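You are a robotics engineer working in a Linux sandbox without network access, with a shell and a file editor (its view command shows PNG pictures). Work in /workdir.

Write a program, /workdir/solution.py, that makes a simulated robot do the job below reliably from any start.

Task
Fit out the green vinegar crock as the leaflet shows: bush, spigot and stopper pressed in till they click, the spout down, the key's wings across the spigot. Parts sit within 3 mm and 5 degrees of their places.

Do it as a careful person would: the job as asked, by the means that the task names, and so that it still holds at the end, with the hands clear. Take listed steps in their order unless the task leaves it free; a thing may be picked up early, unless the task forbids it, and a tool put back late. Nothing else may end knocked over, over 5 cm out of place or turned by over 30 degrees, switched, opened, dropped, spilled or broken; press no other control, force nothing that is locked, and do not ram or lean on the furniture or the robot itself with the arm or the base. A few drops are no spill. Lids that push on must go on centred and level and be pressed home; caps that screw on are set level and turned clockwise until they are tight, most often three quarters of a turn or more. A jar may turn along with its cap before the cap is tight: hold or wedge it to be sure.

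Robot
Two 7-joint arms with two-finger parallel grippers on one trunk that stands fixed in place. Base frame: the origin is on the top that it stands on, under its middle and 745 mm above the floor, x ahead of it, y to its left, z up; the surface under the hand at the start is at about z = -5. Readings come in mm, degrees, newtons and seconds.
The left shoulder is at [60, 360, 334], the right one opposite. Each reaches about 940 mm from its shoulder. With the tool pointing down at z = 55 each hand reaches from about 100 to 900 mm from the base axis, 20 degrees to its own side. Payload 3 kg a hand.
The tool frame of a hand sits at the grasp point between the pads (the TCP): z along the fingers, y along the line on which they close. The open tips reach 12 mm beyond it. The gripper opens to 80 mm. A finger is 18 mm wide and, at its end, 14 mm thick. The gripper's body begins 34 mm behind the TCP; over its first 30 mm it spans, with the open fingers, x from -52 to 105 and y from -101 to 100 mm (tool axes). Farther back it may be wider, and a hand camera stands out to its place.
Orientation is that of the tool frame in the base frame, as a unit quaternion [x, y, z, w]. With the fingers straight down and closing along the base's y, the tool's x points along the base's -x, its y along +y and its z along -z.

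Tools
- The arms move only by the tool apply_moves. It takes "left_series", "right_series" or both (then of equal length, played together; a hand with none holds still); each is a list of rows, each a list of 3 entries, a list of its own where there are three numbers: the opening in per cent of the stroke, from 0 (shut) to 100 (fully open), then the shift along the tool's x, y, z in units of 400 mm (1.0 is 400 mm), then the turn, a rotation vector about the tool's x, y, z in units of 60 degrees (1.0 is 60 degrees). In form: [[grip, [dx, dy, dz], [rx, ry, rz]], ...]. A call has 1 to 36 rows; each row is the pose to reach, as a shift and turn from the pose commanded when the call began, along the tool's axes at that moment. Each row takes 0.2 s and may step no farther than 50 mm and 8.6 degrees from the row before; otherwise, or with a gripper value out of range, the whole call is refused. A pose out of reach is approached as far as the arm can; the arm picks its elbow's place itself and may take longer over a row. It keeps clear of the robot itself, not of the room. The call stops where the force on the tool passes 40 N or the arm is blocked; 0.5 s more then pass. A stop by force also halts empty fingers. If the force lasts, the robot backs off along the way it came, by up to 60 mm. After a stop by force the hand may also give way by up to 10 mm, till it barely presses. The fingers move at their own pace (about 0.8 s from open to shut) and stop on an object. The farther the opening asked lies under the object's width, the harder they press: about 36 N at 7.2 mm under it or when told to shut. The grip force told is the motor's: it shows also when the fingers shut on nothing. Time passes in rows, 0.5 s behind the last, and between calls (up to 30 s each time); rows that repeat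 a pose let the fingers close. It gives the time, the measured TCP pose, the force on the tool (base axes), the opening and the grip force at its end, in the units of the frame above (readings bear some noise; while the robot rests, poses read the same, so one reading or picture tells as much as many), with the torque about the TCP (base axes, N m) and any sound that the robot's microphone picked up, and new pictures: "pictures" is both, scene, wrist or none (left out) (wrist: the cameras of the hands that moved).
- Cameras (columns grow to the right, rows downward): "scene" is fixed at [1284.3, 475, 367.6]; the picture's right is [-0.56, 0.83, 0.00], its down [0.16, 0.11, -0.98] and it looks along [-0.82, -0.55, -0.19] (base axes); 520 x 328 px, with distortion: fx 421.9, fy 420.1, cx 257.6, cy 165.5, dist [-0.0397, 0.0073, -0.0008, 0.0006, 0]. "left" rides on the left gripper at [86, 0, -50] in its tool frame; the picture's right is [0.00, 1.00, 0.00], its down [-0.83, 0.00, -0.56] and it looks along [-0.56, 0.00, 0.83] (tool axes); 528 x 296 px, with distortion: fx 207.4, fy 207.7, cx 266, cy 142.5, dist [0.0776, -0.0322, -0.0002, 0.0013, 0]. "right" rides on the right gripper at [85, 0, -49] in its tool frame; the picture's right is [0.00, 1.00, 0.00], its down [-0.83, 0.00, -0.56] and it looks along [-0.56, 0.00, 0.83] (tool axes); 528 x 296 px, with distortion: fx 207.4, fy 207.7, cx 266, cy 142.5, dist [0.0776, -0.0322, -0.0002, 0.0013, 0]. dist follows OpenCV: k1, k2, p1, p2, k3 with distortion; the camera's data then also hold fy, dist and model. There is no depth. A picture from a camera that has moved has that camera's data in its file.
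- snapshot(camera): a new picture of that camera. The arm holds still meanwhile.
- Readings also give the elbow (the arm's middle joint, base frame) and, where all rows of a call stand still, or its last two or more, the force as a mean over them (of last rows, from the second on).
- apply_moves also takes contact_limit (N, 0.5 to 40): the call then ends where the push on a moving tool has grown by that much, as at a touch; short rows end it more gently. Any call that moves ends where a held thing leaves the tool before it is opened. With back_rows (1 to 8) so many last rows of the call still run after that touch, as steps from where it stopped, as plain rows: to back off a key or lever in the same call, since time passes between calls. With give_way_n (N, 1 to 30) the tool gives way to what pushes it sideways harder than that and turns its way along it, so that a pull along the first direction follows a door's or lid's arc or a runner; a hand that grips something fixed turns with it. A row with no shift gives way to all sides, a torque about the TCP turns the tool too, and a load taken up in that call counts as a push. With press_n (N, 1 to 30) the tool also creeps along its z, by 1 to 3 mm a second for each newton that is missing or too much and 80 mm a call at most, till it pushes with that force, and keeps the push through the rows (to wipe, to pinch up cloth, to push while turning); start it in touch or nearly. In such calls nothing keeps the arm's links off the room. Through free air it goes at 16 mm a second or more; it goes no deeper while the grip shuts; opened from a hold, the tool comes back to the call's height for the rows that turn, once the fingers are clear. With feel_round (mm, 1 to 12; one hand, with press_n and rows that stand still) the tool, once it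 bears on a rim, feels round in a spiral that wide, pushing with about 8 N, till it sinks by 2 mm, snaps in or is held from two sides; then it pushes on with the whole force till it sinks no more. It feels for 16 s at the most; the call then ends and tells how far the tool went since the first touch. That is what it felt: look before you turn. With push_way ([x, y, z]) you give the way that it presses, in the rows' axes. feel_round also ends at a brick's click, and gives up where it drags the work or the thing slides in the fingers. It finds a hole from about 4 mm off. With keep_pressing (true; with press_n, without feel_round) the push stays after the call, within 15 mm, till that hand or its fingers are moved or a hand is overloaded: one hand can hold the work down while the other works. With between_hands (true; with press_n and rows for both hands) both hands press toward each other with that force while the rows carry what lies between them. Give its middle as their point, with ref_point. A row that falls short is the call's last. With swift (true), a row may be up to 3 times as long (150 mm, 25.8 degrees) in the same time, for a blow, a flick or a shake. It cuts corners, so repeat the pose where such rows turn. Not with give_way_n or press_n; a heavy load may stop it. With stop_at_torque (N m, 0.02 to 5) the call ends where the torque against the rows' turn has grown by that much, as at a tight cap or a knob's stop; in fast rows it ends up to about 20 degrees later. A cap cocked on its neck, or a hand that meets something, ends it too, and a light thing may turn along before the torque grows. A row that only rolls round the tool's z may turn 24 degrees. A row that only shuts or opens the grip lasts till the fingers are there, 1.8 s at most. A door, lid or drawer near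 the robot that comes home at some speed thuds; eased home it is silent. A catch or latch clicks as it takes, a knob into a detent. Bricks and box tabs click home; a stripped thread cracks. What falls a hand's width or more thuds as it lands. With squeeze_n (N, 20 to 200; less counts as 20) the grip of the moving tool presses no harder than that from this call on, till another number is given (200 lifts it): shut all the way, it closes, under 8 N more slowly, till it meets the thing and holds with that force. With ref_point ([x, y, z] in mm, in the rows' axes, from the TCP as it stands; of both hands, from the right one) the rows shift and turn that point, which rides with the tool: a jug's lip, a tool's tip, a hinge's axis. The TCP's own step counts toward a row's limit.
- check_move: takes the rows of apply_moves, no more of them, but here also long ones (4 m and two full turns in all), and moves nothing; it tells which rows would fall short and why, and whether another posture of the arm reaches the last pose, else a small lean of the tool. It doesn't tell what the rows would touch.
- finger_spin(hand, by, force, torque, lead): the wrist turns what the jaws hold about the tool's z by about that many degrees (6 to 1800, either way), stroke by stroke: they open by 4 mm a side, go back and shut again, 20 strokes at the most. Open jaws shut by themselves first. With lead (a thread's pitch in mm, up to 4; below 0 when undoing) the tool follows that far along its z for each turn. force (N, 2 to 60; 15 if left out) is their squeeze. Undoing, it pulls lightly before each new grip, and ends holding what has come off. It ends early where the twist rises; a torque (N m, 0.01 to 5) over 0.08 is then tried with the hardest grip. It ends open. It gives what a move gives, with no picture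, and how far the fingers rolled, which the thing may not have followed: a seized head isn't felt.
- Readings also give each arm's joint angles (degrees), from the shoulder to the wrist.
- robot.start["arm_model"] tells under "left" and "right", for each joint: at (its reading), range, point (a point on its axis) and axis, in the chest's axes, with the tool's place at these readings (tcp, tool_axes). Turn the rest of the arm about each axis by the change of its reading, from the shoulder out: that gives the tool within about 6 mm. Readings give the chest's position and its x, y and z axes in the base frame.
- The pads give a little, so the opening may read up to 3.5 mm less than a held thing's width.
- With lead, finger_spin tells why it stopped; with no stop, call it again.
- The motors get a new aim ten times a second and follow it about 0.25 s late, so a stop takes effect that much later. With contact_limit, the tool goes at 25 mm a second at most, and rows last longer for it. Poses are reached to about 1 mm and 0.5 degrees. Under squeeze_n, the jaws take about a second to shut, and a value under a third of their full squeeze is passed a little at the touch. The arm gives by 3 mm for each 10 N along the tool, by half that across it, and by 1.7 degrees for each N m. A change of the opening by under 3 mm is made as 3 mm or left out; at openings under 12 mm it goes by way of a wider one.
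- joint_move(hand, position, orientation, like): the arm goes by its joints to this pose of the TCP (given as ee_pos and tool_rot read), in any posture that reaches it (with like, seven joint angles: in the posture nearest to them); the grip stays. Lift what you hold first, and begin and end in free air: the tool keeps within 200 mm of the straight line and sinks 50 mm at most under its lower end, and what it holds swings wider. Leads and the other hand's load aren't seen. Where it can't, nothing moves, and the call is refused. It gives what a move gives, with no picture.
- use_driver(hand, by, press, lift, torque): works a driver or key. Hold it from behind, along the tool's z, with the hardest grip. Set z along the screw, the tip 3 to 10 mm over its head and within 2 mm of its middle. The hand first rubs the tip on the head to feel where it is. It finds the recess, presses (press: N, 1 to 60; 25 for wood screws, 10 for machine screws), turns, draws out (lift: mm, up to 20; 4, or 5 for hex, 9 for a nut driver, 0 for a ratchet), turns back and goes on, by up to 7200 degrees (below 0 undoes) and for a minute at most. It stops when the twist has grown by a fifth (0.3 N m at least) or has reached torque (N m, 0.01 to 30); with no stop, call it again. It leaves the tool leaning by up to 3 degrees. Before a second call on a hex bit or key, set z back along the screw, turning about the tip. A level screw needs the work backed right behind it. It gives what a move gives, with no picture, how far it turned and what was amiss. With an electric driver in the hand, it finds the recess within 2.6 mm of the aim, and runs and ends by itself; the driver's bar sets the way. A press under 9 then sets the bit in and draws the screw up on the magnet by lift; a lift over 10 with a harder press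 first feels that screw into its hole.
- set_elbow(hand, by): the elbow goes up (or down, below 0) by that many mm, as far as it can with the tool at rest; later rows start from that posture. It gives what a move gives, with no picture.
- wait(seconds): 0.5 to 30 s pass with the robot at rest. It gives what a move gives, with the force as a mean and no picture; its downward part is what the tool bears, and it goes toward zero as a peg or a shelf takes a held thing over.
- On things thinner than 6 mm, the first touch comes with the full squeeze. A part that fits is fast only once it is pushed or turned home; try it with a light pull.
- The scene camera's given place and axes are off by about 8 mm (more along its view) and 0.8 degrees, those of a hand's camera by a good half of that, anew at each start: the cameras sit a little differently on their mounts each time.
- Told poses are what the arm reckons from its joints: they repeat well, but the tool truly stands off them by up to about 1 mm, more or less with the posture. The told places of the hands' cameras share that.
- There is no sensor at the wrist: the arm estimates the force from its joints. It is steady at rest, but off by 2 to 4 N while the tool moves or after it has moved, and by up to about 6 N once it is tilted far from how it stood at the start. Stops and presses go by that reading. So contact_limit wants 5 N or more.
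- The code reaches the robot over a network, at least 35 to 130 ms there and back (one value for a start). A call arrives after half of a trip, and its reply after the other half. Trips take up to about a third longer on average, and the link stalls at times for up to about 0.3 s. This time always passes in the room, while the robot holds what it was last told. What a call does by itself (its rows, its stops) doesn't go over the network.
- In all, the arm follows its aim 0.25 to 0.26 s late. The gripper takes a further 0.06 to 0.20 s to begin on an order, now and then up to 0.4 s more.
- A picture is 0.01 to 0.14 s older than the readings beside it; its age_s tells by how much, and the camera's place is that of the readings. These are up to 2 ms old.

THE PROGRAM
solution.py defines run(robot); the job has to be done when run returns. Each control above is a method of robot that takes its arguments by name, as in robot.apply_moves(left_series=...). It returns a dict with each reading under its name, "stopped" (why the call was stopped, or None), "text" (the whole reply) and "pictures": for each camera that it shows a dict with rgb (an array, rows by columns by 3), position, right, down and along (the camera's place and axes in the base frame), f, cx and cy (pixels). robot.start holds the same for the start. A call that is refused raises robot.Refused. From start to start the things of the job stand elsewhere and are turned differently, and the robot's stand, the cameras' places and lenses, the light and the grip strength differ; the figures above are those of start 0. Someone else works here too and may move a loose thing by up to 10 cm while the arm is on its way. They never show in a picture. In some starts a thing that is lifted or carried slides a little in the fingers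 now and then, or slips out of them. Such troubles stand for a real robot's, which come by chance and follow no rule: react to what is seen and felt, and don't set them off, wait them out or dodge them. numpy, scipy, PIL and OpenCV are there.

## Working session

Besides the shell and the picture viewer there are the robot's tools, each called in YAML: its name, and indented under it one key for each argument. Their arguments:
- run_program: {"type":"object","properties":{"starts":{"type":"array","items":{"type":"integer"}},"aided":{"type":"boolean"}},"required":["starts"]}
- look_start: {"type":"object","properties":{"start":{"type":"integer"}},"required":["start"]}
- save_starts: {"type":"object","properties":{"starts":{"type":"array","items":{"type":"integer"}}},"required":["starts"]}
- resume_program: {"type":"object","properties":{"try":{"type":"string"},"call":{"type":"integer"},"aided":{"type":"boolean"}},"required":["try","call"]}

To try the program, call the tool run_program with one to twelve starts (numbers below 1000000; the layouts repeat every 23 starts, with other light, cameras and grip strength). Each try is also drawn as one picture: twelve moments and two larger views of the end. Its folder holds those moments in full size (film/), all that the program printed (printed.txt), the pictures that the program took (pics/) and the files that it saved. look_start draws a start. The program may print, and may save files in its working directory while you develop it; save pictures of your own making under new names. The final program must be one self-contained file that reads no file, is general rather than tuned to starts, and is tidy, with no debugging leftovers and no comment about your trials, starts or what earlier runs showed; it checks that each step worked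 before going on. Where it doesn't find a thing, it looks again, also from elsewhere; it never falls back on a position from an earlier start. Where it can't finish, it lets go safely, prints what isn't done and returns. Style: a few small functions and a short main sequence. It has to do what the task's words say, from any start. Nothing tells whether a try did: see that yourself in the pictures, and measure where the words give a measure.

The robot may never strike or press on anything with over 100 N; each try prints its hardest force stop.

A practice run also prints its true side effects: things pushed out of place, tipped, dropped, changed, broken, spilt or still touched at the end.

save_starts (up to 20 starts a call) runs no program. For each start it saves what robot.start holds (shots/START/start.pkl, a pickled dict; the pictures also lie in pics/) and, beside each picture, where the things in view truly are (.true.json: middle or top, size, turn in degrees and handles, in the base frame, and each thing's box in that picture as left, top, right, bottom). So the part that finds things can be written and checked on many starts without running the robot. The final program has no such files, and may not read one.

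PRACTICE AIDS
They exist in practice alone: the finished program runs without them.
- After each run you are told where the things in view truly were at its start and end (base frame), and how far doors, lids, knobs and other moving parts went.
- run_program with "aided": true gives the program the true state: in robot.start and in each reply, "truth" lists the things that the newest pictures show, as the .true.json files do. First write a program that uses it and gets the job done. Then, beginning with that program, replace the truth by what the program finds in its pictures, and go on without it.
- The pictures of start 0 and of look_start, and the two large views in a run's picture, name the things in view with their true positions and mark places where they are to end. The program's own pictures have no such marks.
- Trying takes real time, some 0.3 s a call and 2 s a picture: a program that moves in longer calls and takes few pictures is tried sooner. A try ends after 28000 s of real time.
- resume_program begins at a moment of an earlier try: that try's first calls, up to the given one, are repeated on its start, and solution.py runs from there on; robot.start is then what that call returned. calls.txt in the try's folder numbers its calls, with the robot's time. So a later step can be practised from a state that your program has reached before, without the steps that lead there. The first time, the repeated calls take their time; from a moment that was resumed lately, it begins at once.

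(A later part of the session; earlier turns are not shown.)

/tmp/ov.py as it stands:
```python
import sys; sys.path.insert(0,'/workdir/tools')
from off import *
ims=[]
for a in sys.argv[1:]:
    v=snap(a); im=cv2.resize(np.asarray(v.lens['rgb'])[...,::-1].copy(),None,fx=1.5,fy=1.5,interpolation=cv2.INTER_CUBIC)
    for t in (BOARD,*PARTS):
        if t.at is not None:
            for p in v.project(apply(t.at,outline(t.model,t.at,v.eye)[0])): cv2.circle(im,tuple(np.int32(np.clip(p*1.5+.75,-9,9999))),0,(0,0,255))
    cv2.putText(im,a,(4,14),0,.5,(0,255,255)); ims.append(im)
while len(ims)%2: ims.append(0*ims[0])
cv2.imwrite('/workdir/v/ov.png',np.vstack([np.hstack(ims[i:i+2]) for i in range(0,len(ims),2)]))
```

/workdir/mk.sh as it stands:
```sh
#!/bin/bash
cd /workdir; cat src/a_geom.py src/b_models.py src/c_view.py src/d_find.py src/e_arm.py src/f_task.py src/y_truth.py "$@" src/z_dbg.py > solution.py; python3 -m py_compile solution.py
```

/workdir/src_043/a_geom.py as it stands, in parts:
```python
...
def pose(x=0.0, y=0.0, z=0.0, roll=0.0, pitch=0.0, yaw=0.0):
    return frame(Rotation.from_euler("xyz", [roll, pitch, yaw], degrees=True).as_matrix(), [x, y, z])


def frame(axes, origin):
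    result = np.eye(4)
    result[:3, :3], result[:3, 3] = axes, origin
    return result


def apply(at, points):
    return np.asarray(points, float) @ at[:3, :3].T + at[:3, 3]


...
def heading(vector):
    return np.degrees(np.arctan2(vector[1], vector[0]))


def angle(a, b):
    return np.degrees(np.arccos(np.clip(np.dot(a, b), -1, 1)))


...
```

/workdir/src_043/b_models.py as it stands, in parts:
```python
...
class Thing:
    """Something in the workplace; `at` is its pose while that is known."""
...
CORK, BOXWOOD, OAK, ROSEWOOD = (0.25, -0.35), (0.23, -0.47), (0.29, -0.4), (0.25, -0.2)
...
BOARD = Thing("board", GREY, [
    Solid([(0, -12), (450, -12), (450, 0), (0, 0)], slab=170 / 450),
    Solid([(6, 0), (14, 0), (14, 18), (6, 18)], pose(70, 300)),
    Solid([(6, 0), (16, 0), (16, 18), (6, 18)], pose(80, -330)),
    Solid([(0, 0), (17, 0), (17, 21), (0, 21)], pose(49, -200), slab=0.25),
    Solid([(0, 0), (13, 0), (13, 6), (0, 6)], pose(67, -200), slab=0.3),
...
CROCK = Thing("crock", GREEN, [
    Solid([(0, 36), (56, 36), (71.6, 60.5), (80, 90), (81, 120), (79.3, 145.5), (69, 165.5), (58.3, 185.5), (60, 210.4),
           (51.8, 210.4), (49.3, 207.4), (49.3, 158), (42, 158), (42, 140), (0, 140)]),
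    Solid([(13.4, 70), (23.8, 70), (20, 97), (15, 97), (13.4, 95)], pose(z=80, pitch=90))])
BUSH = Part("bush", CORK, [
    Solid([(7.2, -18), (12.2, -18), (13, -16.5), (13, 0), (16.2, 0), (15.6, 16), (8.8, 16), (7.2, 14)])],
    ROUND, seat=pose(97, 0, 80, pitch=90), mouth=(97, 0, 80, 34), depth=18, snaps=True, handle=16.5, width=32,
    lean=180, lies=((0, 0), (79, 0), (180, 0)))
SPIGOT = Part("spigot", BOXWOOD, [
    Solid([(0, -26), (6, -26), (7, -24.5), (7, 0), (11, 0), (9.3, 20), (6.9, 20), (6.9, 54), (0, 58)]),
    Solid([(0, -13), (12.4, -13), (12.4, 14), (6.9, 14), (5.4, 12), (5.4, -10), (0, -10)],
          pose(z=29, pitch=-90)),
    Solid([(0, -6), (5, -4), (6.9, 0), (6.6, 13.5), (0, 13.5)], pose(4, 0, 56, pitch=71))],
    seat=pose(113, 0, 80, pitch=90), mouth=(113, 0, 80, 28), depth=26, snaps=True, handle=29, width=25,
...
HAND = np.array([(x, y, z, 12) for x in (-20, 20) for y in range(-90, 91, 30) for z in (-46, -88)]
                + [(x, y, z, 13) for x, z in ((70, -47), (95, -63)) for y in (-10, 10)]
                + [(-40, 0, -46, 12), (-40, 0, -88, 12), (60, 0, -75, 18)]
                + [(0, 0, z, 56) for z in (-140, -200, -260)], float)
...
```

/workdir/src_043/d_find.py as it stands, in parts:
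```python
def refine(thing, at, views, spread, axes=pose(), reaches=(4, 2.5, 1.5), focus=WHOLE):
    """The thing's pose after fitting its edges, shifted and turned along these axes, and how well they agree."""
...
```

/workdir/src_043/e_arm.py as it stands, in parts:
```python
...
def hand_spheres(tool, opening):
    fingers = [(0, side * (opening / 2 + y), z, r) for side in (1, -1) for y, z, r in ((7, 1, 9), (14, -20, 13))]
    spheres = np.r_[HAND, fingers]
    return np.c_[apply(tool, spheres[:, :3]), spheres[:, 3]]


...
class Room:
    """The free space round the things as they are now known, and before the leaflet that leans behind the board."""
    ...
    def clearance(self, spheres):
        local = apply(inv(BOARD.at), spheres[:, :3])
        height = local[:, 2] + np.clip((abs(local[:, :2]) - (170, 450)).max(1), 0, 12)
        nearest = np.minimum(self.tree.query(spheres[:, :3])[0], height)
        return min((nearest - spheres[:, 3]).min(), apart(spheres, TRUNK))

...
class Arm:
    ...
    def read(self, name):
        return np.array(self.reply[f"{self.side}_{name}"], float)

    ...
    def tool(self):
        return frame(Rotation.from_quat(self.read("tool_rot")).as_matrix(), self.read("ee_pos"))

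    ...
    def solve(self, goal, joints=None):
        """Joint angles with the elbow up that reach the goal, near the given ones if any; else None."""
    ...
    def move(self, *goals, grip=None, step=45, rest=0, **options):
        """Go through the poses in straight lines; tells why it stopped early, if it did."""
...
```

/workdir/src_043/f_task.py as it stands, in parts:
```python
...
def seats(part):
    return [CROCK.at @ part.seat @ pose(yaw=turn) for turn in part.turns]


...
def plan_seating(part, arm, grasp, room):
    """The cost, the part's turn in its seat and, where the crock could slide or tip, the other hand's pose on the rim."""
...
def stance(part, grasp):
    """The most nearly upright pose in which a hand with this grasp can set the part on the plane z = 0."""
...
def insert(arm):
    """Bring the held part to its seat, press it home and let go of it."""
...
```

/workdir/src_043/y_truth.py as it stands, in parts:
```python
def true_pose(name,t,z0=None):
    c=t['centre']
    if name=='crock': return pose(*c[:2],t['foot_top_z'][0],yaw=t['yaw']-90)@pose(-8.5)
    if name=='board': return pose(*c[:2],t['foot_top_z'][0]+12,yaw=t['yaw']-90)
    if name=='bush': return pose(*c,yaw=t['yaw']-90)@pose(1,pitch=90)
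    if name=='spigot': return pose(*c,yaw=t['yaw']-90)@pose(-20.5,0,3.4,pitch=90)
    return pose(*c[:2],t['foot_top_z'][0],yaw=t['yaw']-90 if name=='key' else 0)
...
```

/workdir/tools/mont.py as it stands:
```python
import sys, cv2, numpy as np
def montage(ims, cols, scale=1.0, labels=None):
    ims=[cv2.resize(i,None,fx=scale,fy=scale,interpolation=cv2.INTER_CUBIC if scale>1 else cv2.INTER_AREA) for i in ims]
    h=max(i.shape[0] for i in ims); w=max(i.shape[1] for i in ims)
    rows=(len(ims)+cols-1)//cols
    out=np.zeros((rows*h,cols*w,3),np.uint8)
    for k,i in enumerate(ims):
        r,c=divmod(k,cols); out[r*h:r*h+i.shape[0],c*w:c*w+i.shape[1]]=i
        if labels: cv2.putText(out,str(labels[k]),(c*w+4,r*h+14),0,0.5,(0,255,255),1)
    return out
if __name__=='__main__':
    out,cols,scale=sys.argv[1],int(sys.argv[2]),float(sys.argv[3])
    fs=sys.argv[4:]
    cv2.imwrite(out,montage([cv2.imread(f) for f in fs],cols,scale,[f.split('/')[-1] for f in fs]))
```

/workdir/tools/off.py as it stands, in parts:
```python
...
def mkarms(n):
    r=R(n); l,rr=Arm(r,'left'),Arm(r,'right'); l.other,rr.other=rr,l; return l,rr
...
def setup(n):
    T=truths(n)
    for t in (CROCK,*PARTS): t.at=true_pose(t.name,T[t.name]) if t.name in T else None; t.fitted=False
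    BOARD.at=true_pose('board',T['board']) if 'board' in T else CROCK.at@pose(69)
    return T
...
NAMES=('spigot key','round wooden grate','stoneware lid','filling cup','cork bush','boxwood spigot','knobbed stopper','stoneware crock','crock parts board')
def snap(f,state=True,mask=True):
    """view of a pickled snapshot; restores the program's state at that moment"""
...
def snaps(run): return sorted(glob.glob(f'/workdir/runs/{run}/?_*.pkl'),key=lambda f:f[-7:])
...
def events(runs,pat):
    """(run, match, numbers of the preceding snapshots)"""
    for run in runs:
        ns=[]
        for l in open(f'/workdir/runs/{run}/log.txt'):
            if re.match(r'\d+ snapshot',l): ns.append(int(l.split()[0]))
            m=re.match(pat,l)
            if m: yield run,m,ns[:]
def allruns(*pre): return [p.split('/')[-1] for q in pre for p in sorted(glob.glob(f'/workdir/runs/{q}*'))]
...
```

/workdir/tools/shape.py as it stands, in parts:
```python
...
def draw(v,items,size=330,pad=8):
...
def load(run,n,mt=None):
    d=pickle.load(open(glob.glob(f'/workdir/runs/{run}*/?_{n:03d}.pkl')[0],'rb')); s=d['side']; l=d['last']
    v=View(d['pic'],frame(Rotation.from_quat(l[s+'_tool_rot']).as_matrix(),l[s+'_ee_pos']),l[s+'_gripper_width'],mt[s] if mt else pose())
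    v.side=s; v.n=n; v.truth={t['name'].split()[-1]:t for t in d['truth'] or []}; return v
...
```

View /workdir/v/ov.png

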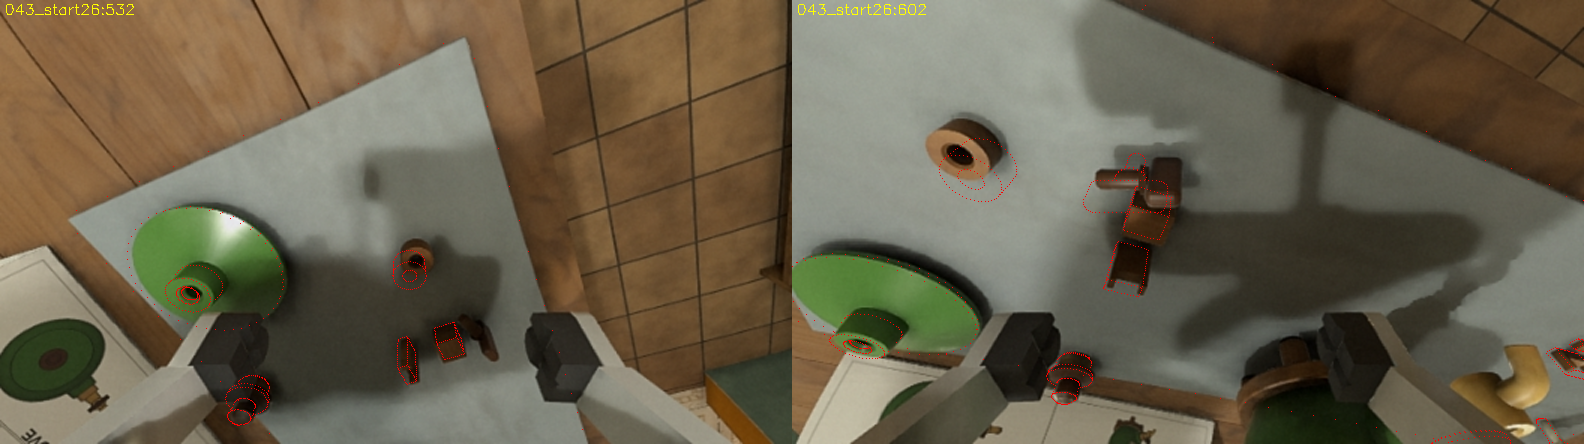

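```bash
cd /workdir && grep -B5 -A3 "at 60 N (" runs/043_start41/log.txt | cut -c1-200; cat > /tmp/a1.py <<'EOF'
import sys; sys.path.insert(0,'/workdir/tools')
from off import *
np.set_printoptions(suppress=True,precision=1)
for n in (359,443,503,531,583,618,646):
    v=snap(f'043_start41:{n}'); g=inv(v.hold); s=stance(SPIGOT,g)
    print(n,'lean',round(angle(g[:3,2],[0,0,-1])),'cam dir z',g[2,0].round(2),'stance tilt',round(angle(s[:3,2],[0,0,1]),1),'tool tilt',round(angle(v.tool[:3,2],[0,0,-1])),'tcp',g[:3,3], 'est tilt',round(angle((v.tool@v.hold)[:3,2],[0,0,1]),1), v.truth['spigot']['tilt'])
EOF
python3 /tmp/a1.py; python3 /tmp/ov.py 043_start41:618 043_start41:531
```

```text
# cost inf
# cost inf
# plan spigot right 76.0 plan_shift 4
662 check_move right {} every row is in reach
# travel right 7 0 2.3 (230, (0, 0, 0, 0, 0, 0, 0))
663 apply_moves right {} t=1415.3 p=[494.6, -304.2, 113.5] F=[0.0, -0.7, -1.4] w=79.7/0.1 q=[-38, 9, 40, 152, -39, 16, 74] stops so far: 1, the hardest at 60 N | stopped in row 27 (right hand): the fo
# TROUBLE stopped in row 27 (right hand): the force on the tool passed its limit at 60 N (the readings are from after the stop); the commanded pose is now the measured one
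664 apply_moves right {} t=1416.7 p=[494.6, -304.2, 113.9] F=[0.0, -0.7, -1.5] w=79.7/0.0 q=[-38, 9, 40, 152, -39, 16, 74] stops so far: 1, the hardest at 60 N
665 apply_moves right {'contact_limit': 11} t=1419.3 p=[494.0, -304.3, 139.1] F=[0.4, -0.7, -0.5] w=79.7/0.0 q=[-41, 2, 47, 154, -22, 17, 60] stops so far: 1, the hardest at 60 N
666 apply_moves right {} t=1420.5 p=[494.4, -304.4, 164.0] F=[0.7, -0.1, -1.7] w=79.7/0.0 q=[-39, -5, 47, 155, -5, 20, 48] stops so far: 1, the hardest at 60 N
359 lean 60 cam dir z 0.87 stance tilt 0.1 tool tilt 27 tcp [-0.   3.1 30.2] est tilt 86.9 87
443 lean 76 cam dir z 0.97 stance tilt 0.3 tool tilt 11 tcp [ 0.  -2.3 29.7] est tilt 86.5 87
503 lean 96 cam dir z 0.99 stance tilt 20.2 tool tilt 10 tcp [ 0.  -2.3 28.1] est tilt 86.4 87
531 lean 68 cam dir z -0.93 stance tilt 14.1 tool tilt 18 tcp [ 0.  -3.4 30.1] est tilt 86.4 86
583 lean 80 cam dir z -0.98 stance tilt 28.0 tool tilt 10 tcp [-5.3 -0.  29.8] est tilt 81.2 83
618 lean 64 cam dir z -0.9 stance tilt 10.0 tool tilt 20 tcp [-7.2 -0.  30. ] est tilt 81.6 83
646 lean 68 cam dir z -0.93 stance tilt 13.9 tool tilt 15 tcp [-6.4  0.  30.5] est tilt 81.1 83
```

View /workdir/v/ov.png

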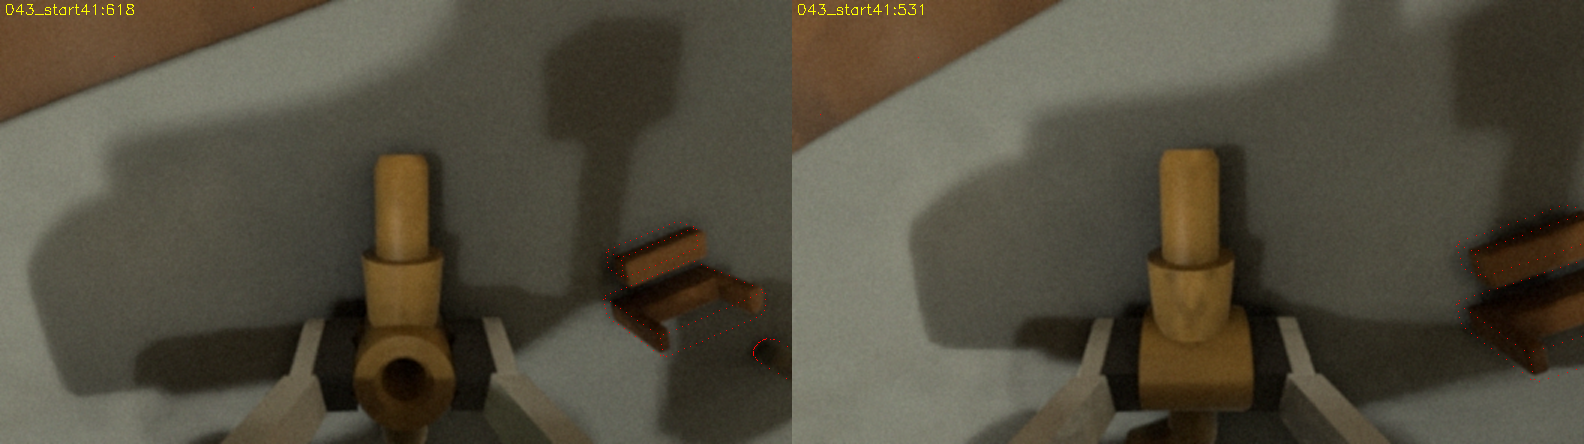

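```bash
cd /workdir && cat > /tmp/a2.py <<'EOF'
import sys; sys.path.insert(0,'/workdir/tools')
from off import *
np.set_printoptions(suppress=True,precision=1)
for run in allruns('022','023','024','026','032','035','043'):
    first={}
    for f in snaps(run):
        d=pickle.load(open(f,'rb')); s=d['side']; l=d['last']; ld=d['state']['load']
        if not ld: first.pop(s,None); continue
        t=[t for t in d['truth'] or [] if t['name'] in NAMES and t['name'].split()[-1]==ld]
        if not t or ld in d['state']['started']: continue
        t=t[0]; tool=frame(Rotation.from_quat(l[s+'_tool_rot']).as_matrix(),l[s+'_ee_pos']); c=apply(inv(tool),t['centre'])
        if s not in first: first[s]=[c,d['state']['hold'],c,tool]; continue
        c0,h0,cl,t0=first[s]
        if norm(c-cl)>2.2:
            sl=d['state']['hold']@inv(h0)
            print(run,f[-7:-4],ld,'c0',c0,'d',c-c0,'tilt exp',round(angle((tool@h0)[:3,2],[0,0,1])),'true',t['tilt'],'g',-t0[2,:3].round(2), 'w',l[s+'_gripper_width'])
            first[s][2]=c
EOF
python3 /tmp/a2.py; cat runs/032*/log.txt runs/043*/log.txt | grep -c "contact_limit': 8"; grep -h "contact_limit': 8.*stopped" runs/032*/log.txt runs/043*/log.txt | cut -c1-165
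```

```text
023_start5 297 lid c0 [-2.   0.2 15.5] d [-1.3  0.2  2.5] tilt exp 0 true 1 g [-0.2  0.   1. ] w 33.7
026_start14 293 key c0 [ 2.7 -0.7 15.4] d [-1.4  1.9  0.5] tilt exp 0 true 0 g [0.1 0.  1. ] w 38.0
032_start27 421 lid c0 [ 0.8  0.4 15.7] d [-0.1 -0.9  5.4] tilt exp 0 true 0 g [-0.  0.  1.] w 33.4
032_start27 499 stopper c0 [-3.   0.4 16.7] d [-0.7  0.3  3.7] tilt exp 0 true 0 g [-0.2  0.   1. ] w 20.7
032_start29 173 key c0 [-0.9 -0.4 14.4] d [2.3 0.1 0.5] tilt exp 1 true 0 g [-0. -0.  1.] w 38.1
032_start29 255 lid c0 [-0.4 -0.4 14.7] d [-0.6 -0.2  6.5] tilt exp 0 true 0 g [-0. -0.  1.] w 33.4
032_start31 109 spigot c0 [-5.9  0.4  8.8] d [2.3 0.1 1.8] tilt exp 90 true 90 g [ 0.5 -0.   0.9] w 25.0
035_start42 054 grate c0 [ 4.8 -1.1 16.3] d [ 2.4  1.3 -0.2] tilt exp 0 true 7 g [ 0.3 -0.   0.9] w 15.6
043_start26 330 spigot c0 [-2.5 -0.2 14. ] d [ 6.8 -1.   0.8] tilt exp 90 true 57 g [ 0.4 -0.2  0.9] w 24.2
043_start35 134 spigot c0 [-5.2 -0.4  7.4] d [1.  0.7 2. ] tilt exp 91 true 90 g [ 0.4 -0.   0.9] w 24.8
043_start41 126 spigot c0 [-5.4  0.   9.7] d [2.  0.  1.1] tilt exp 90 true 90 g [ 0.6 -0.   0.8] w 24.9
043_start41 266 spigot c0 [-3.2  0.  15.1] d [ 8.6 -2.4  1. ] tilt exp 90 true 48 g [ 0.5 -0.1  0.9] w 23.1
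043_start42 373 grate c0 [ 5.  -1.1 16.4] d [ 2.5  1.7 -1.1] tilt exp 0 true 9 g [0.3 0.  0.9] w 15.6
043_start44 421 lid c0 [-1.7 -0.9 15.8] d [0.2 0.6 7.2] tilt exp 0 true 0 g [-0. -0.  1.] w 33.0
043_start44 533 cup c0 [-16.7  -0.3  19.2] d [3.6 0.8 1.7] tilt exp 0 true 3 g [-0.7 -0.   0.7] w 40.6
043_start44 581 stopper c0 [ 7.2 -0.2 16.6] d [ 3.6 -0.2  2.4] tilt exp 0 true 6 g [0.5 0.  0.9] w 20.8
214
316 apply_moves right {'contact_limit': 8} t=648.3 p=[615.6, -66.4, 27.9] F=[-3.5, -2.1, 4.2] w=49.0/0.1 q=[8, 56, 25, 81, -20, 72, -142] stopped in row 13 (right ha
140 apply_moves left {'contact_limit': 8} t=314.2 p=[640.6, 86.3, 30.5] F=[-0.7, -4.8, 0.8] w=48.8/0.0 q=[1, 49, 25, 96, -12, 48, -127] stopped in row 13 (left hand)
185 apply_moves right {'contact_limit': 8} t=495.1 p=[640.9, 91.2, 44.4] F=[-1.8, 0.4, 0.4] w=49.0/0.1 q=[20, 72, 34, 52, -30, 77, -157] stopped in row 9 (right hand
210 apply_moves left {'contact_limit': 8} t=552.5 p=[640.6, 90.6, 38.0] F=[-0.7, -1.4, 2.0] w=48.8/0.0 q=[16, 51, 5, 84, 16, 66, 35] stopped in row 11 (left hand): t
250 apply_moves left {'contact_limit': 8} t=711.0 p=[640.8, 91.0, 34.2] F=[-1.2, -3.0, 1.1] w=48.5/0.1 q=[1, 55, 24, 83, 1, 66, -137] stopped in row 13 (left hand): 
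290 apply_moves left {'contact_limit': 8} t=875.5 p=[639.8, 95.6, 38.6] F=[-0.3, -4.6, 0.0] w=48.8/0.0 q=[14, 55, 6, 78, 19, 75, 34] stopped in row 11 (left hand): t
228 apply_moves right {'contact_limit': 8} t=446.4 p=[541.5, -178.1, 33.3] F=[-0.7, 2.0, 0.7] w=49.0/0.1 q=[-6, 44, 27, 105, -11, 68, -142] stopped in row 13 (right 
253 apply_moves right {'contact_limit': 8} t=504.5 p=[541.9, -178.4, 32.8] F=[0.2, 1.9, 0.3] w=49.0/0.3 q=[-4, 41, 24, 109, -11, 62, -143] stopped in row 13 (right h
580 apply_moves right {'contact_limit': 8} t=1205.4 p=[418.7, -297.6, 31.0] F=[0.0, 0.7, 0.7] w=49.0/0.0 q=[-21, 19, 25, 153, -36, 22, -81] stopped in row 13 (right 
615 apply_moves right {'contact_limit': 8} t=1290.2 p=[519.8, -289.8, 32.7] F=[-0.6, 0.9, 1.1] w=49.0/0.0 q=[-13, 26, 20, 138, -74, 27, -75] stopped in row 13 (right
643 apply_moves right {'contact_limit': 8} t=1355.7 p=[510.8, -285.7, 31.8] F=[0.4, 0.6, 0.2] w=49.0/0.0 q=[-14, 25, 20, 139, -67, 25, -83] stopped in row 13 (right 
258 apply_moves left {'contact_limit': 8} t=496.8 p=[671.9, 127.4, 52.2] F=[-1.1, 1.1, -1.3] w=61.9/0.2 q=[11, 41, 10, 106, -8, 30, -23] stopped in row 12 (left hand
```

```bash
cd /workdir && cat > /tmp/probe5.py <<'EOF'

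def run(robot):
    arms = left, right = Arm(robot, "left"), Arm(robot, "right")
    left.other, right.other = right, left
    a=right; t=a.tool
    a.move(frame(t[:3,:3],[*t[:2,3],38]),step=5,rest=2)
    for k in range(11):
        a.move(pose(z=-1.3)@a.tool,rest=2)
        print(a.tool[:3,3], a.read('wrist_force'), (a.read('wrist_torque')@a.tool[:3,:3]).round(2), a.read('gripper_width'))
        if a.read('wrist_force')[2]>18: break
    robot.snapshot(camera='right'); robot.snapshot(camera='scene')
EOF
./mk.sh /tmp/probe5.py
```

```text
(no output)
```

resume_program:
  try: "043_start41"
  call: 614
  aided: true

```text
start 41: the program ran to its end; ended at 1302 s after 14 calls; force stops 0; side effects: crock board is still touched; picture: runs/044_start41/film.png
truly, at the start (base frame, mm): spigot key middle [437.0, 75.0, 34.0], turned 145.0 degrees; round wooden grate middle [272.0, -543.0, 38.0], turned 129.0 degrees; stoneware lid middle [451.0, 205.0, 32.0], turned -44.0 degrees; filling cup middle [412.0, -404.0, 44.0], turned 3.0 degrees; cork bush middle [478.0, -374.0, 34.0], turned 78.0 degrees; boxwood spigot middle [575.0, 24.0, 41.0], turned 78.0 degrees; knobbed stopper middle [420.0, -32.0, 31.0], turned -6.0 degrees; stoneware crock middle [406.0, -154.0, 117.0], turned 78.0 degrees; crock parts board middle [465.0, -167.0, 23.0], turned 78.0 degrees
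truly, at the end (base frame, mm): spigot key middle [437.0, 75.0, 34.0], turned 145.0 degrees; stoneware lid middle [451.0, 205.0, 32.0], turned -44.0 degrees; filling cup middle [412.0, -404.0, 44.0], turned 3.0 degrees; cork bush middle [488.0, -170.0, 92.0], turned 79.0 degrees; boxwood spigot middle [526.0, -296.0, 22.0], turned -122.0 degrees; knobbed stopper middle [419.0, -32.0, 31.0], turned -6.0 degrees; crock parts board middle [465.0, -167.0, 23.0], turned 78.0 degrees; stoneware crock middle [402.0, -154.0, 117.0], turned 79.0 degrees
[ 518.9 -290.1   37. ] [0.5 0.9 0. ] [ 0.13 -0.17  0.26] 49.0
[ 519.  -290.1   36. ] [-0.3  0.6  0.4] [ 0.2  -0.16  0.22] 49.0
[ 518.9 -290.1   34.6] [0.  0.6 0.3] [ 0.2  -0.18  0.17] 49.0
[ 519.1 -290.1   33.5] [ 0.2  0.4 -0.1] [ 0.19 -0.21  0.11] 49.0
[ 519.  -290.3   32.5] [ 0.1 -0.7  2.6] [ 0.32 -0.23  0.14] 48.8
[ 519.1 -290.2   32.4] [-0.9 -1.3  5.4] [ 0.4  -0.27  0.14] 48.6
[ 519.1 -290.2   32.3] [-1.8 -1.9  8.1] [ 0.49 -0.28  0.15] 48.4
[ 519.2 -290.2   32.2] [-2.8 -2.3 11. ] [ 0.57 -0.3   0.14] 48.2
[ 519.2 -290.1   32. ] [-3.7 -2.8 13.9] [ 0.67 -0.32  0.15] 48.1
[ 519.2 -289.9   32.1] [-4.7 -3.2 16.6] [ 0.74 -0.35  0.16] 47.9
[ 519.2 -289.9   31.9] [-6.8 -4.2 22.1] [ 0.92 -0.36  0.16] 47.6
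```

```bash
cd /workdir && cat tools/shape.py | head -18; cat > /tmp/a3.py <<'EOF'
import sys; sys.path.insert(0,'/workdir/tools')
from off import *
np.set_printoptions(suppress=True,precision=1)
M=list(BOARD.model)
for run in allruns('032','043'):
    ev=next(events([run],r'# CHECK survey'),None)
    if not ev: continue
    ns=ev[2]; vs=[snap(f'{run}:{n}') for n in (ns[3],ns[7],*ns[8:])]
    T={}; [T.update(v.truth) for v in vs]
    tb=true_pose('board',T['board']) if 'board' in T else None
    at,ag=refine(BOARD,BOARD.at,vs[2:],[8,8,0,0,0,1],reaches=(7,4,2.5,1.5))
    def e(a): 
        d=inv(tb)@a; return np.r_[d[:3,3],heading(d[:3,0])]
    out=[]
    for grp in ([M[1]],[M[2]],M[3:5],M[5:7]):
        th=Thing('f',OAK,grp); best=max((refine(th,at@pose(x,y),[vs[2],vs[-1]],[5,5,0,0,0,0],reaches=(3,2,1.5)) for x in range(-12,13,6) for y in range(-12,13,6)),key=lambda f:f[1])
        out.append(f'{(inv(at)@best[0])[:2,3]}{best[1]:.1f}')
    print(run[:3]+run[9:],len(ns),e(BOARD.at) if tb is not None else '',e(at) if tb is not None else '',round(ag,2),*out, (inv(at)@CROCK.at)[:2,3])
EOF
python3 /tmp/a3.py
```

```text
import sys,pickle,glob; sys.path.insert(0,'/workdir/tools')
from mont import montage
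note=print
from scipy.optimize import least_squares
for f in ('a_geom','b_models','c_view','d_find','e_arm','f_task','y_truth'): exec(open(f'/workdir/src/{f}.py').read())
def mount(x): return frame(Rotation.from_rotvec(x[3:],degrees=True).as_matrix(),x[:3])
def oldview(n,x,run='005_start2'):
    d=pickle.load(open(f'/workdir/runs/{run}/{n}.pkl','rb')); return View(d['pic'],frame(d['pose'][1],d['pose'][0]),80,mount(np.array(x)))
def draw(v,items,size=330,pad=8):
    P=[]
    for model,at in items:
        p,a=outline(model,at,v.eye,[i for i in items if i[0] is not model]); P.append(v.project(apply(at,p)))
    lo=P[0].min(0).clip(0,[528,296]); hi=P[0].max(0).clip(0,[528,296]); c=(lo+hi)/2; h=(hi-lo).max()/2+pad; s=size/2/h
    M=np.array([[s,0,size/2-s*c[0]],[0,s,size/2-s*c[1]]])
    im=cv2.warpAffine(np.ascontiguousarray(v.lens['rgb'][:,:,::-1]),M,(size,size),flags=cv2.INTER_CUBIC); im=(255*(im/255.)**0.7).astype(np.uint8)
    for q in np.concatenate(P): cv2.circle(im,tuple(int(t) for t in np.round((q.clip(-999,999)@M[:,:2].T+M[:,2])*8)),6,(255,0,255),-1,cv2.LINE_AA,3)
    return im
def shapefit(build,par,views,free,reaches=(5,3,2,1.5,1.5),prior=3):
03225 12 [-1.6 -0.6  0.4  0.2] [0.4 0.2 0.4 0.2] 0.34 [9.7 7.5]0.9 [-0.3  1.1]0.9 [-2.9  6.5]0.5 [ 2.6 -0.9]0.5 [-68.8  -0.7]
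03227 12 [ 1.4 -1.5  0.1 -0.1] [ 1.5 -1.1  0.1 -0.1] 0.5 [7.9 9.5]0.8 [0.3 0.5]1.0 [-1.4 -0.4]0.4 [1.5 0.7]0.6 [-70.3   0.5]
03229 12 [-0.9  2.4 -0.5  0.3] [ 0.1  0.3 -0.5  0.1] 0.34 [7.1 9.6]0.8 [ 0.2 -0.2]0.9 [-1.7 -0.7]0.4 [1.3 1.2]0.5 [-68.9  -1. ]
03230 12 [-1.7 -5.  -0.2  0.2] [ 2.5 -3.2 -0.2 -0.2] 0.46 [ 7.  14.5]0.9 [-0.5 -0. ]0.9 [-2.4  0. ]0.4 [-0.6  5.2]0.5 [-70.4   3.3]
03231 12 [0.3 4.6 0.9 0.6] [ 0.9  0.8  0.9 -0.2] 0.29 [8.  8.2]0.9 [ 2.6 -0.2]0.9 [ 0.2 -0.6]0.4 [ 1.3 -1.4]0.5 [-71.8  -1.5]
03234 12 [-1.3 -2.7  0.2  0.1] [-0.2 -1.8  0.2  0. ] 0.43 [8.4 9.5]0.9 [-0.  -0.2]0.9 [-3.2 -0.7]0.4 [5.3 0.5]0.4 [-69.6   2.1]
03238 12 [-0.2  3.1  0.3  0.4] [1.4 0.6 0.3 0.1] 0.43 [ 6.8 11. ]0.8 [ 0.3 -0.2]0.9 [-1.9  5. ]0.4 [0.2 1. ]0.5 [-69.6  -1.6]
03239 12 [ 1.6 -1.8  0.9 -0.3] [ 1.3 -0.7  0.9 -0.7] 0.35 [ 7.  13.5]0.9 [ 5.5 -0.7]0.9 [ 2.2 -0.8]0.4 [1.1 3.2]0.5 [-72.3   0.3]
03240 12 [1.  4.8 0.3 0.8] [-0.1 -0.9  0.3  1.2] 0.41 [11.7  7.9]0.9 [-0.1  0.2]0.9 [1.2 5.9]0.4 [ 5.3 -0.4]0.5 [-70.9   1.2]
03242 12 [-0.2 -0.9  0.1  0.4] [ 1.8 -0.8  0.1  0.4] 0.5 [8.1 9.5]0.9 [-1.  -0.7]0.9 [-3.2 -1.6]0.4 [6.2 0.2]0.4 [-69.8   2.5]
04326 12 [ 0.2  1.2  1.  -0.3] [-0.1 -1.2  1.  -0.2] 0.43 [ 7.2 10.6]0.9 [ 0.3 -0.6]0.9 [2.2 4.6]0.4 [1.2 2.3]0.6 [-70.6   1.7]
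04335 12 [-0.8  0.3  0.1  0.1] [-0.9 -0.8  0.1  0.6] 0.4 [11.8  8. ]0.8 [0.1 0.2]0.9 [3.6 0.6]0.3 [5.5 0.1]0.5 [-70.7   0.2]
04336 12 [-2.7 -2.4 -0.   0.1] [-1.3 -0.3 -0.   0.2] 0.46 [ 7.2 10. ]0.9 [0.1 0.3]0.9 [-1.7 -0.3]0.4 [-0.1  0.9]0.5 [-69.4   0.2]
04337 12 [-1.1 -5.1  0.7 -0.1] [ 1.2 -1.6  0.7 -0.6] 0.38 [6.5 5.8]0.8 [-0.1  0.5]0.9 [-3.7  6. ]0.4 [ 0.4 -2.5]0.5 [-69.2   0.8]
04338 12 [-0.2  2.9  0.4  0.4] [1.4 0.8 0.4 0.1] 0.41 [ 6.9 10.8]0.8 [ 0.4 -0.6]0.9 [-2.2  4.4]0.4 [0.2 1.3]0.5 [-69.9  -1.9]
04341 12 [ 2.9  2.5  1.2 -0.1] [ 1.2 -0.   1.2 -0. ] 0.43 [8.9 9.5]0.9 [ 0.7 -1.5]0.9 [2.7 4.4]0.4 [2. 1.]0.6 [-70.6   0.6]
04342 12 [ 0.  -0.5 -0.2  0.4] [ 1.7 -0.8 -0.2  0.4] 0.51 [8.3 9.5]0.9 [-1.  -0.7]1.0 [15.6  2. ]0.3 [10.7 17.8]0.4 [-70.2   2.2]
04343 12 [-2.6 -3.3  0.9 -0.4] [ 0.4 -1.7  0.9 -0.2] 0.43 [8.9 8.3]0.9 [-1.1 -0.8]0.9 [-3.  -1.2]0.4 [11.4 -4.3]0.4 [-68.5   3.5]
04344 12 [-3.7 -3.2  0.7 -0.2] [ 0.4 -2.3  0.7 -0.1] 0.32 [9.2 8. ]0.9 [-1.2 -1.3]1.0 [-3.8 -2.6]0.4 [11.8 -4.3]0.6 [-68.5   3.7]
04345 12 [-0.8 -6.8  0.4 -0.8] [-0.1 -2.4  0.4 -0.9] 0.34 [4.7 8.3]0.8 [0.4 0.1]0.8 [-2.7  0.2]0.4 [-0.4 -0.3]0.6 [-67.5   2.3]
```

```bash
cd /workdir && sed -n 18,40p tools/shape.py; cat > /tmp/a4.py <<'EOF'
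import sys; sys.path.insert(0,'/workdir/tools')
from off import *
np.set_printoptions(suppress=True,precision=1)
R_=[]
for n in range(26):
    T=setup(n)
    if 'board' in T and 'bush' in T and 'spigot' in T: R_.append(np.r_[(inv(BOARD.at)@BUSH.at)[:3,3],(inv(BOARD.at)@SPIGOT.at)[:3,3],(inv(BOARD.at)@CROCK.at)[:2,3]])
print(np.mean(R_,0),np.std(R_,0))
ims=[]
for a,g in (('043_start38:139',5),('043_start38:209',5),('043_start38:206',5),('043_start26:602',5),('043_start41:618',3),('043_start41:611',3),('043_start41:441',3),('043_start41:409',3)):
    r,n=a.split(':'); f=min(snaps(r),key=lambda f:abs(int(f[-7:-4])-int(n))); v=snap(f)
    ims.append(draw(v,[(BOARD.model[g:g+2],BOARD.at)],380,14))
cv2.imwrite('v/ov.png',montage(ims,4))
EOF
python3 /tmp/a4.py
```

```text
def shapefit(build,par,views,free,reaches=(5,3,2,1.5,1.5),prior=3):
    """build(par)->(model, pose or list of poses per view)"""
    par=dict(par)
    for reach in reaches:
        def ed(par):
            m,at=build(par); E=np.concatenate([s.edges for s in m]); return m,(at if isinstance(at,list) else [at]*len(views)),E
        m,ats,E=ed(par); D=[]
        for k in free:
            for e in (1e-3,-1e-3,1e-5):
                m2,a2,E2=ed({**par,k:par[k]+e})
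                if len(E2)==len(E): break
            D.append((a2,E2,e))
        from scipy.spatial import cKDTree
        tree=cKDTree(E[:,0]); J=[];r=[];w=[]
        for i,v in enumerate(views):
            at=ats[i]; p,a=outline(m,at,v.eye); idx=tree.query(p)[1]; W=apply(at,p); px=v.project(W); n=v.across(W,a@at[:3,:3].T)
            off,cl=v.edges_near(px,n,reach); r.append(off); w.append(cl)
            J.append(np.array([((v.project(apply(a2[i],E2[idx,0]))-px)*n).sum(1)/e for a2,E2,e in D]).T)
        J=np.concatenate(J);r=np.concatenate(r);w=np.concatenate(w)
        s=least_squares(lambda x:np.r_[w*(J@x-r),x/prior],np.zeros(len(free)),loss='cauchy',f_scale=reach/3)
        for k,d in zip(free,s.x): par[k]+=d
    print({k:round(float(par[k]),1) for k in free},'med',np.median(abs(r[w>0.5])).round(2))
    return par
[  57.8 -199.9   22.2   46.   210.    32.2  -69.     0.1] [1.1 0.5 0.4 1.3 0.4 0.4 0.4 0.5]
```

View /workdir/v/ov.png

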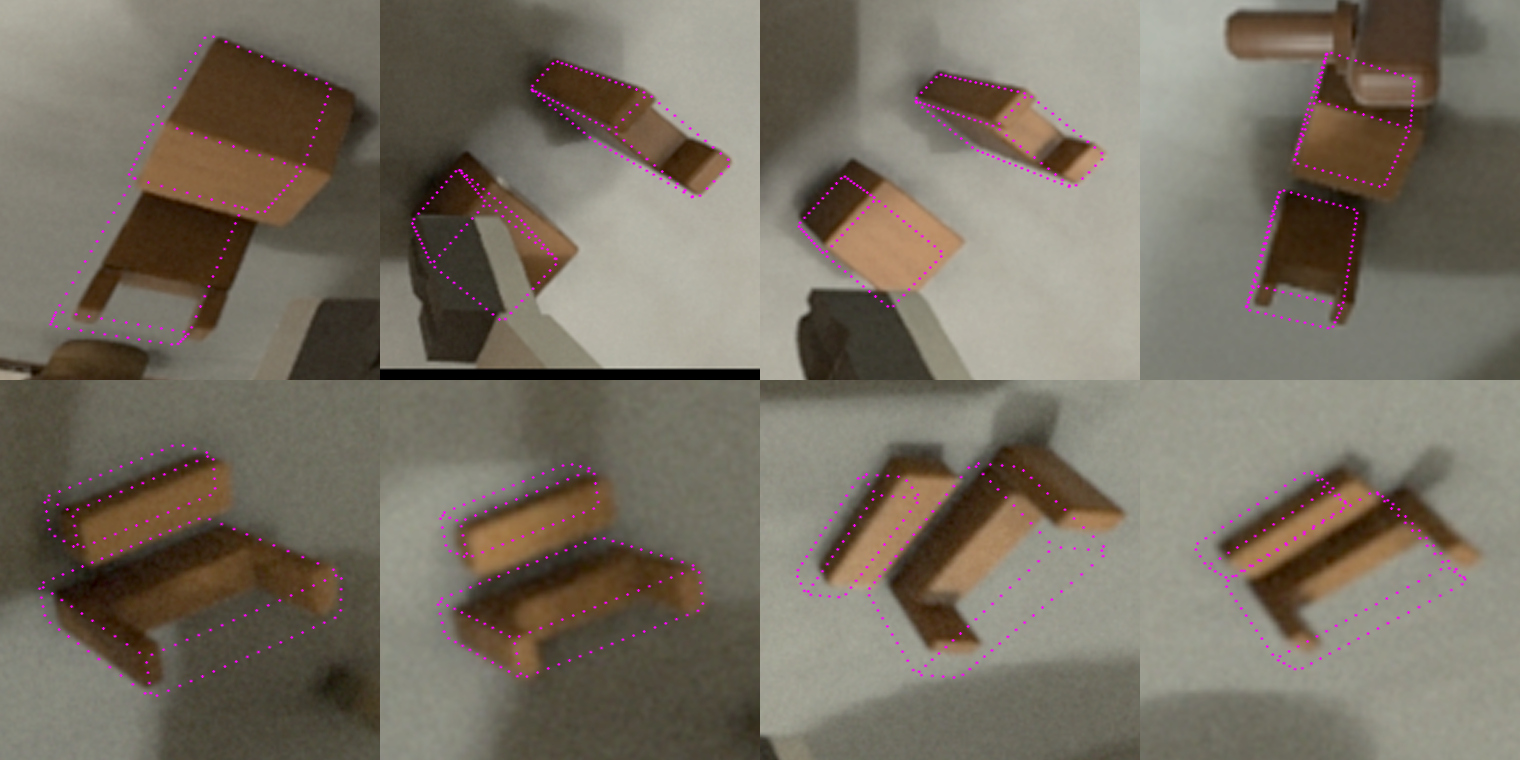

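```bash
cd /workdir && cat /tmp/mock.py; cat > /tmp/a5.py <<'EOF'
import sys; sys.path.insert(0,'/workdir/tools')
from off import *
np.set_printoptions(suppress=True,precision=1)
run,m,ns=next(events(['043_start26'],r'# TROUBLE the left arm'))
v=snap(f'{run}:{ns[-1]}'); l,r=mkarms(3); l.reply=r.reply=v.last; l.load,l.hold=SPIGOT,v.hold
c,turn,rim=plan_seating(SPIGOT,l,inv(l.hold),Room(SPIGOT)); print(c,turn)
for d,z in ((0,0),(0,75),(36,0),(36,35),(36,75)):
    g=pose(z=z)@seats(SPIGOT)[0]@pose(z=d)@inv(l.hold); print(d,z,g[:3,3],g[:3,0],g[:3,2],l.solve(g),Room().clearance(hand_spheres(g,39)[:len(HAND)]))
print(l.limits)
EOF
python3 /tmp/a5.py
```

```text
# kinematic rehearsal of the planning: python3 mock.py seed layouts...
exec(open('/workdir/tools/off.py').read())
import time
LOG=[]
shape.note=lambda *a:LOG.append(a); shape.check=lambda *a,**k:None
def put(arm,goal,j):
    arm.reply={**arm.reply,arm.side+'_ee_pos':goal[:3,3],arm.side+'_tool_rot':Rotation.from_matrix(goal[:3,:3]).as_quat(),arm.side+'_joint angles':j}
def reach(self,*goals,**k):
    j=self.solve(goals[-1])
    if j is None: j=self.solve(goals[-1],self.read('joint angles'))
    if j is None: raise Trouble('mock: no IK')
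    put(self,goals[-1],j)
Arm.reach=reach; Arm.can_follow=lambda s,w:True
def mpick(part,arms,plan):
    g=plan(part,arms,Room(part))
    if g is None: raise Trouble('no '+plan.__name__)
    arm=g.arm; goal=part.at@g.at; OUT.append(f"{part.name[:3]}{'S' if plan is plan_shift else ''}:{arm.side[0]}{angle(g.at[:3,2],[0,0,-1]):.0f}/{LOG[-1][1] if LOG and LOG[-1][0]=='cost' else 0:.0f}")
    park(arm.other); travel(arm,pose(z=75)@goal); arm.reach(goal)
    arm.load,arm.hold,arm.origin,part.at=part,inv(g.at),part.at,None; arm.reach(pose(z=50)@goal); return arm
def mfit(part,arms):
    if not any(a.load for a in arms):
      for _ in range(3):
        if plan_grasp(part,arms,Room(part)): break
        near=[o for o in loose_parts() if o.at is not None and 0<gap(o.at,part.at)<200]
        moved=next((o for o in near if plan_grasp(part,arms,Room(part,o))),part)
        arm=mpick(moved,arms,plan_shift); place=free_place(arm); travel(arm,pose(z=35)@place@inv(arm.hold)); moved.at=grounded(moved,pose(yaw=heading(place[:3,0])))if moved not in(BUSH,SPIGOT) else place; moved.at[:3,3]=[*place[:2,3],BOARD.at[2,3]] if moved not in(BUSH,SPIGOT) else place[:3,3]; arm.load=None; arm.reach(pose(z=15)@arm.tool)
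      mpick(part,arms,plan_grasp)
    arm=next(a for a in arms if a.load)
    _,turn,rim=plan_seating(part,arm,inv(arm.hold),Room(part))
    if turn is None: raise Trouble('no room')
    travel(arm,pose(z=35)@seats(part)[turn]@pose(z=part.depth+10)@inv(arm.hold))
    if rim is not None: travel(arm.other,pose(z=45)@CROCK.at@rim); arm.other.reach(CROCK.at@rim)
    arm.reach(pose(z=50)@seats(part)[turn]@pose(z=12)@inv(arm.hold)); arm.load=None
    CROCK.model=CROCK.model+[Solid(s.profile,part.seat@s.at,s.slab,s.stretch) for s in part.model]; part.fitted=True
    if rim is not None: park(arm); arm.other.reach(pose(z=50)@arm.other.tool)
def shove(part,rng):
    for _ in range(100):
        a=rng.uniform(0,6.28); d=rng.uniform(30,100); at=pose(d*np.cos(a),d*np.sin(a))@part.at@pose(yaw=rng.uniform(-40,40))
        c=apply(at,part.cloud); loc=apply(inv(BOARD.at),c)
        if (abs(loc[:,:2])<(168,448)).all() and Room(part).tree.query(c[c[:,2]>BOARD.at[2,3]+4])[0].min()>8 and gap(at,CROCK.at)>150: part.at=at; return
if __name__=='__main__':
  seed=int(sys.argv[1])
  for n in map(int,sys.argv[2:]):
    CROCK.model=list(_BASE); setup(n); arms=mkarms(n); OUT=[]; t0=time.time(); rng=np.random.default_rng(seed*100+n)
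    for a in arms: a.reach(a.home)
    if seed:
        for p in PARTS[2:]:
            if p.at is not None: shove(p,rng)
    bad=''
    for p in PARTS:
        if p.at is None: OUT.append(p.name+'?'); p.fitted=True; continue
        for k in range(4):
            try: mfit(p,arms); break
            except Trouble as e:
                OUT.append(f'[{e}]')
                try:
                    for a in arms:
                        if a.load is None: park(a)
                except Trouble as e: OUT.append(f'[park {e}]')
        if not p.fitted: bad=f'FAIL {p.name} {None if p.at is None else p.at[:2,3].round()}'; break
    print(seed,n,bad,*OUT,f'{time.time()-t0:.0f}s',flush=True)
186.2880687385809 0
0 0 [603.3 -68.2  89.1] [ 0.9 -0.1 -0.5] [-0.5  0.1 -0.9] [  32.5   64.3    3.5   50.9   10.2   91.7 -154.6] 37.998728391643965
0 75 [603.3 -68.2 164.1] [ 0.9 -0.1 -0.5] [-0.5  0.1 -0.9] [  32.4   58.8    3.4   49.8   10.5   98.2 -153.4] 60.06447086108308
36 0 [639.  -72.8  89.1] [ 0.9 -0.1 -0.5] [-0.5  0.1 -0.9] None 59.67781181158411
36 35 [639.  -72.8 124.1] [ 0.9 -0.1 -0.5] [-0.5  0.1 -0.9] None 81.93216066117068
36 75 [639.  -72.8 164.1] [ 0.9 -0.1 -0.5] [-0.5  0.1 -0.9] None 95.9646852541365
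[[-158.  -93. -158.   12. -158.  -27. -203.]
 [ 158.   93.  158.  168.  158.  173.  113.]]
```

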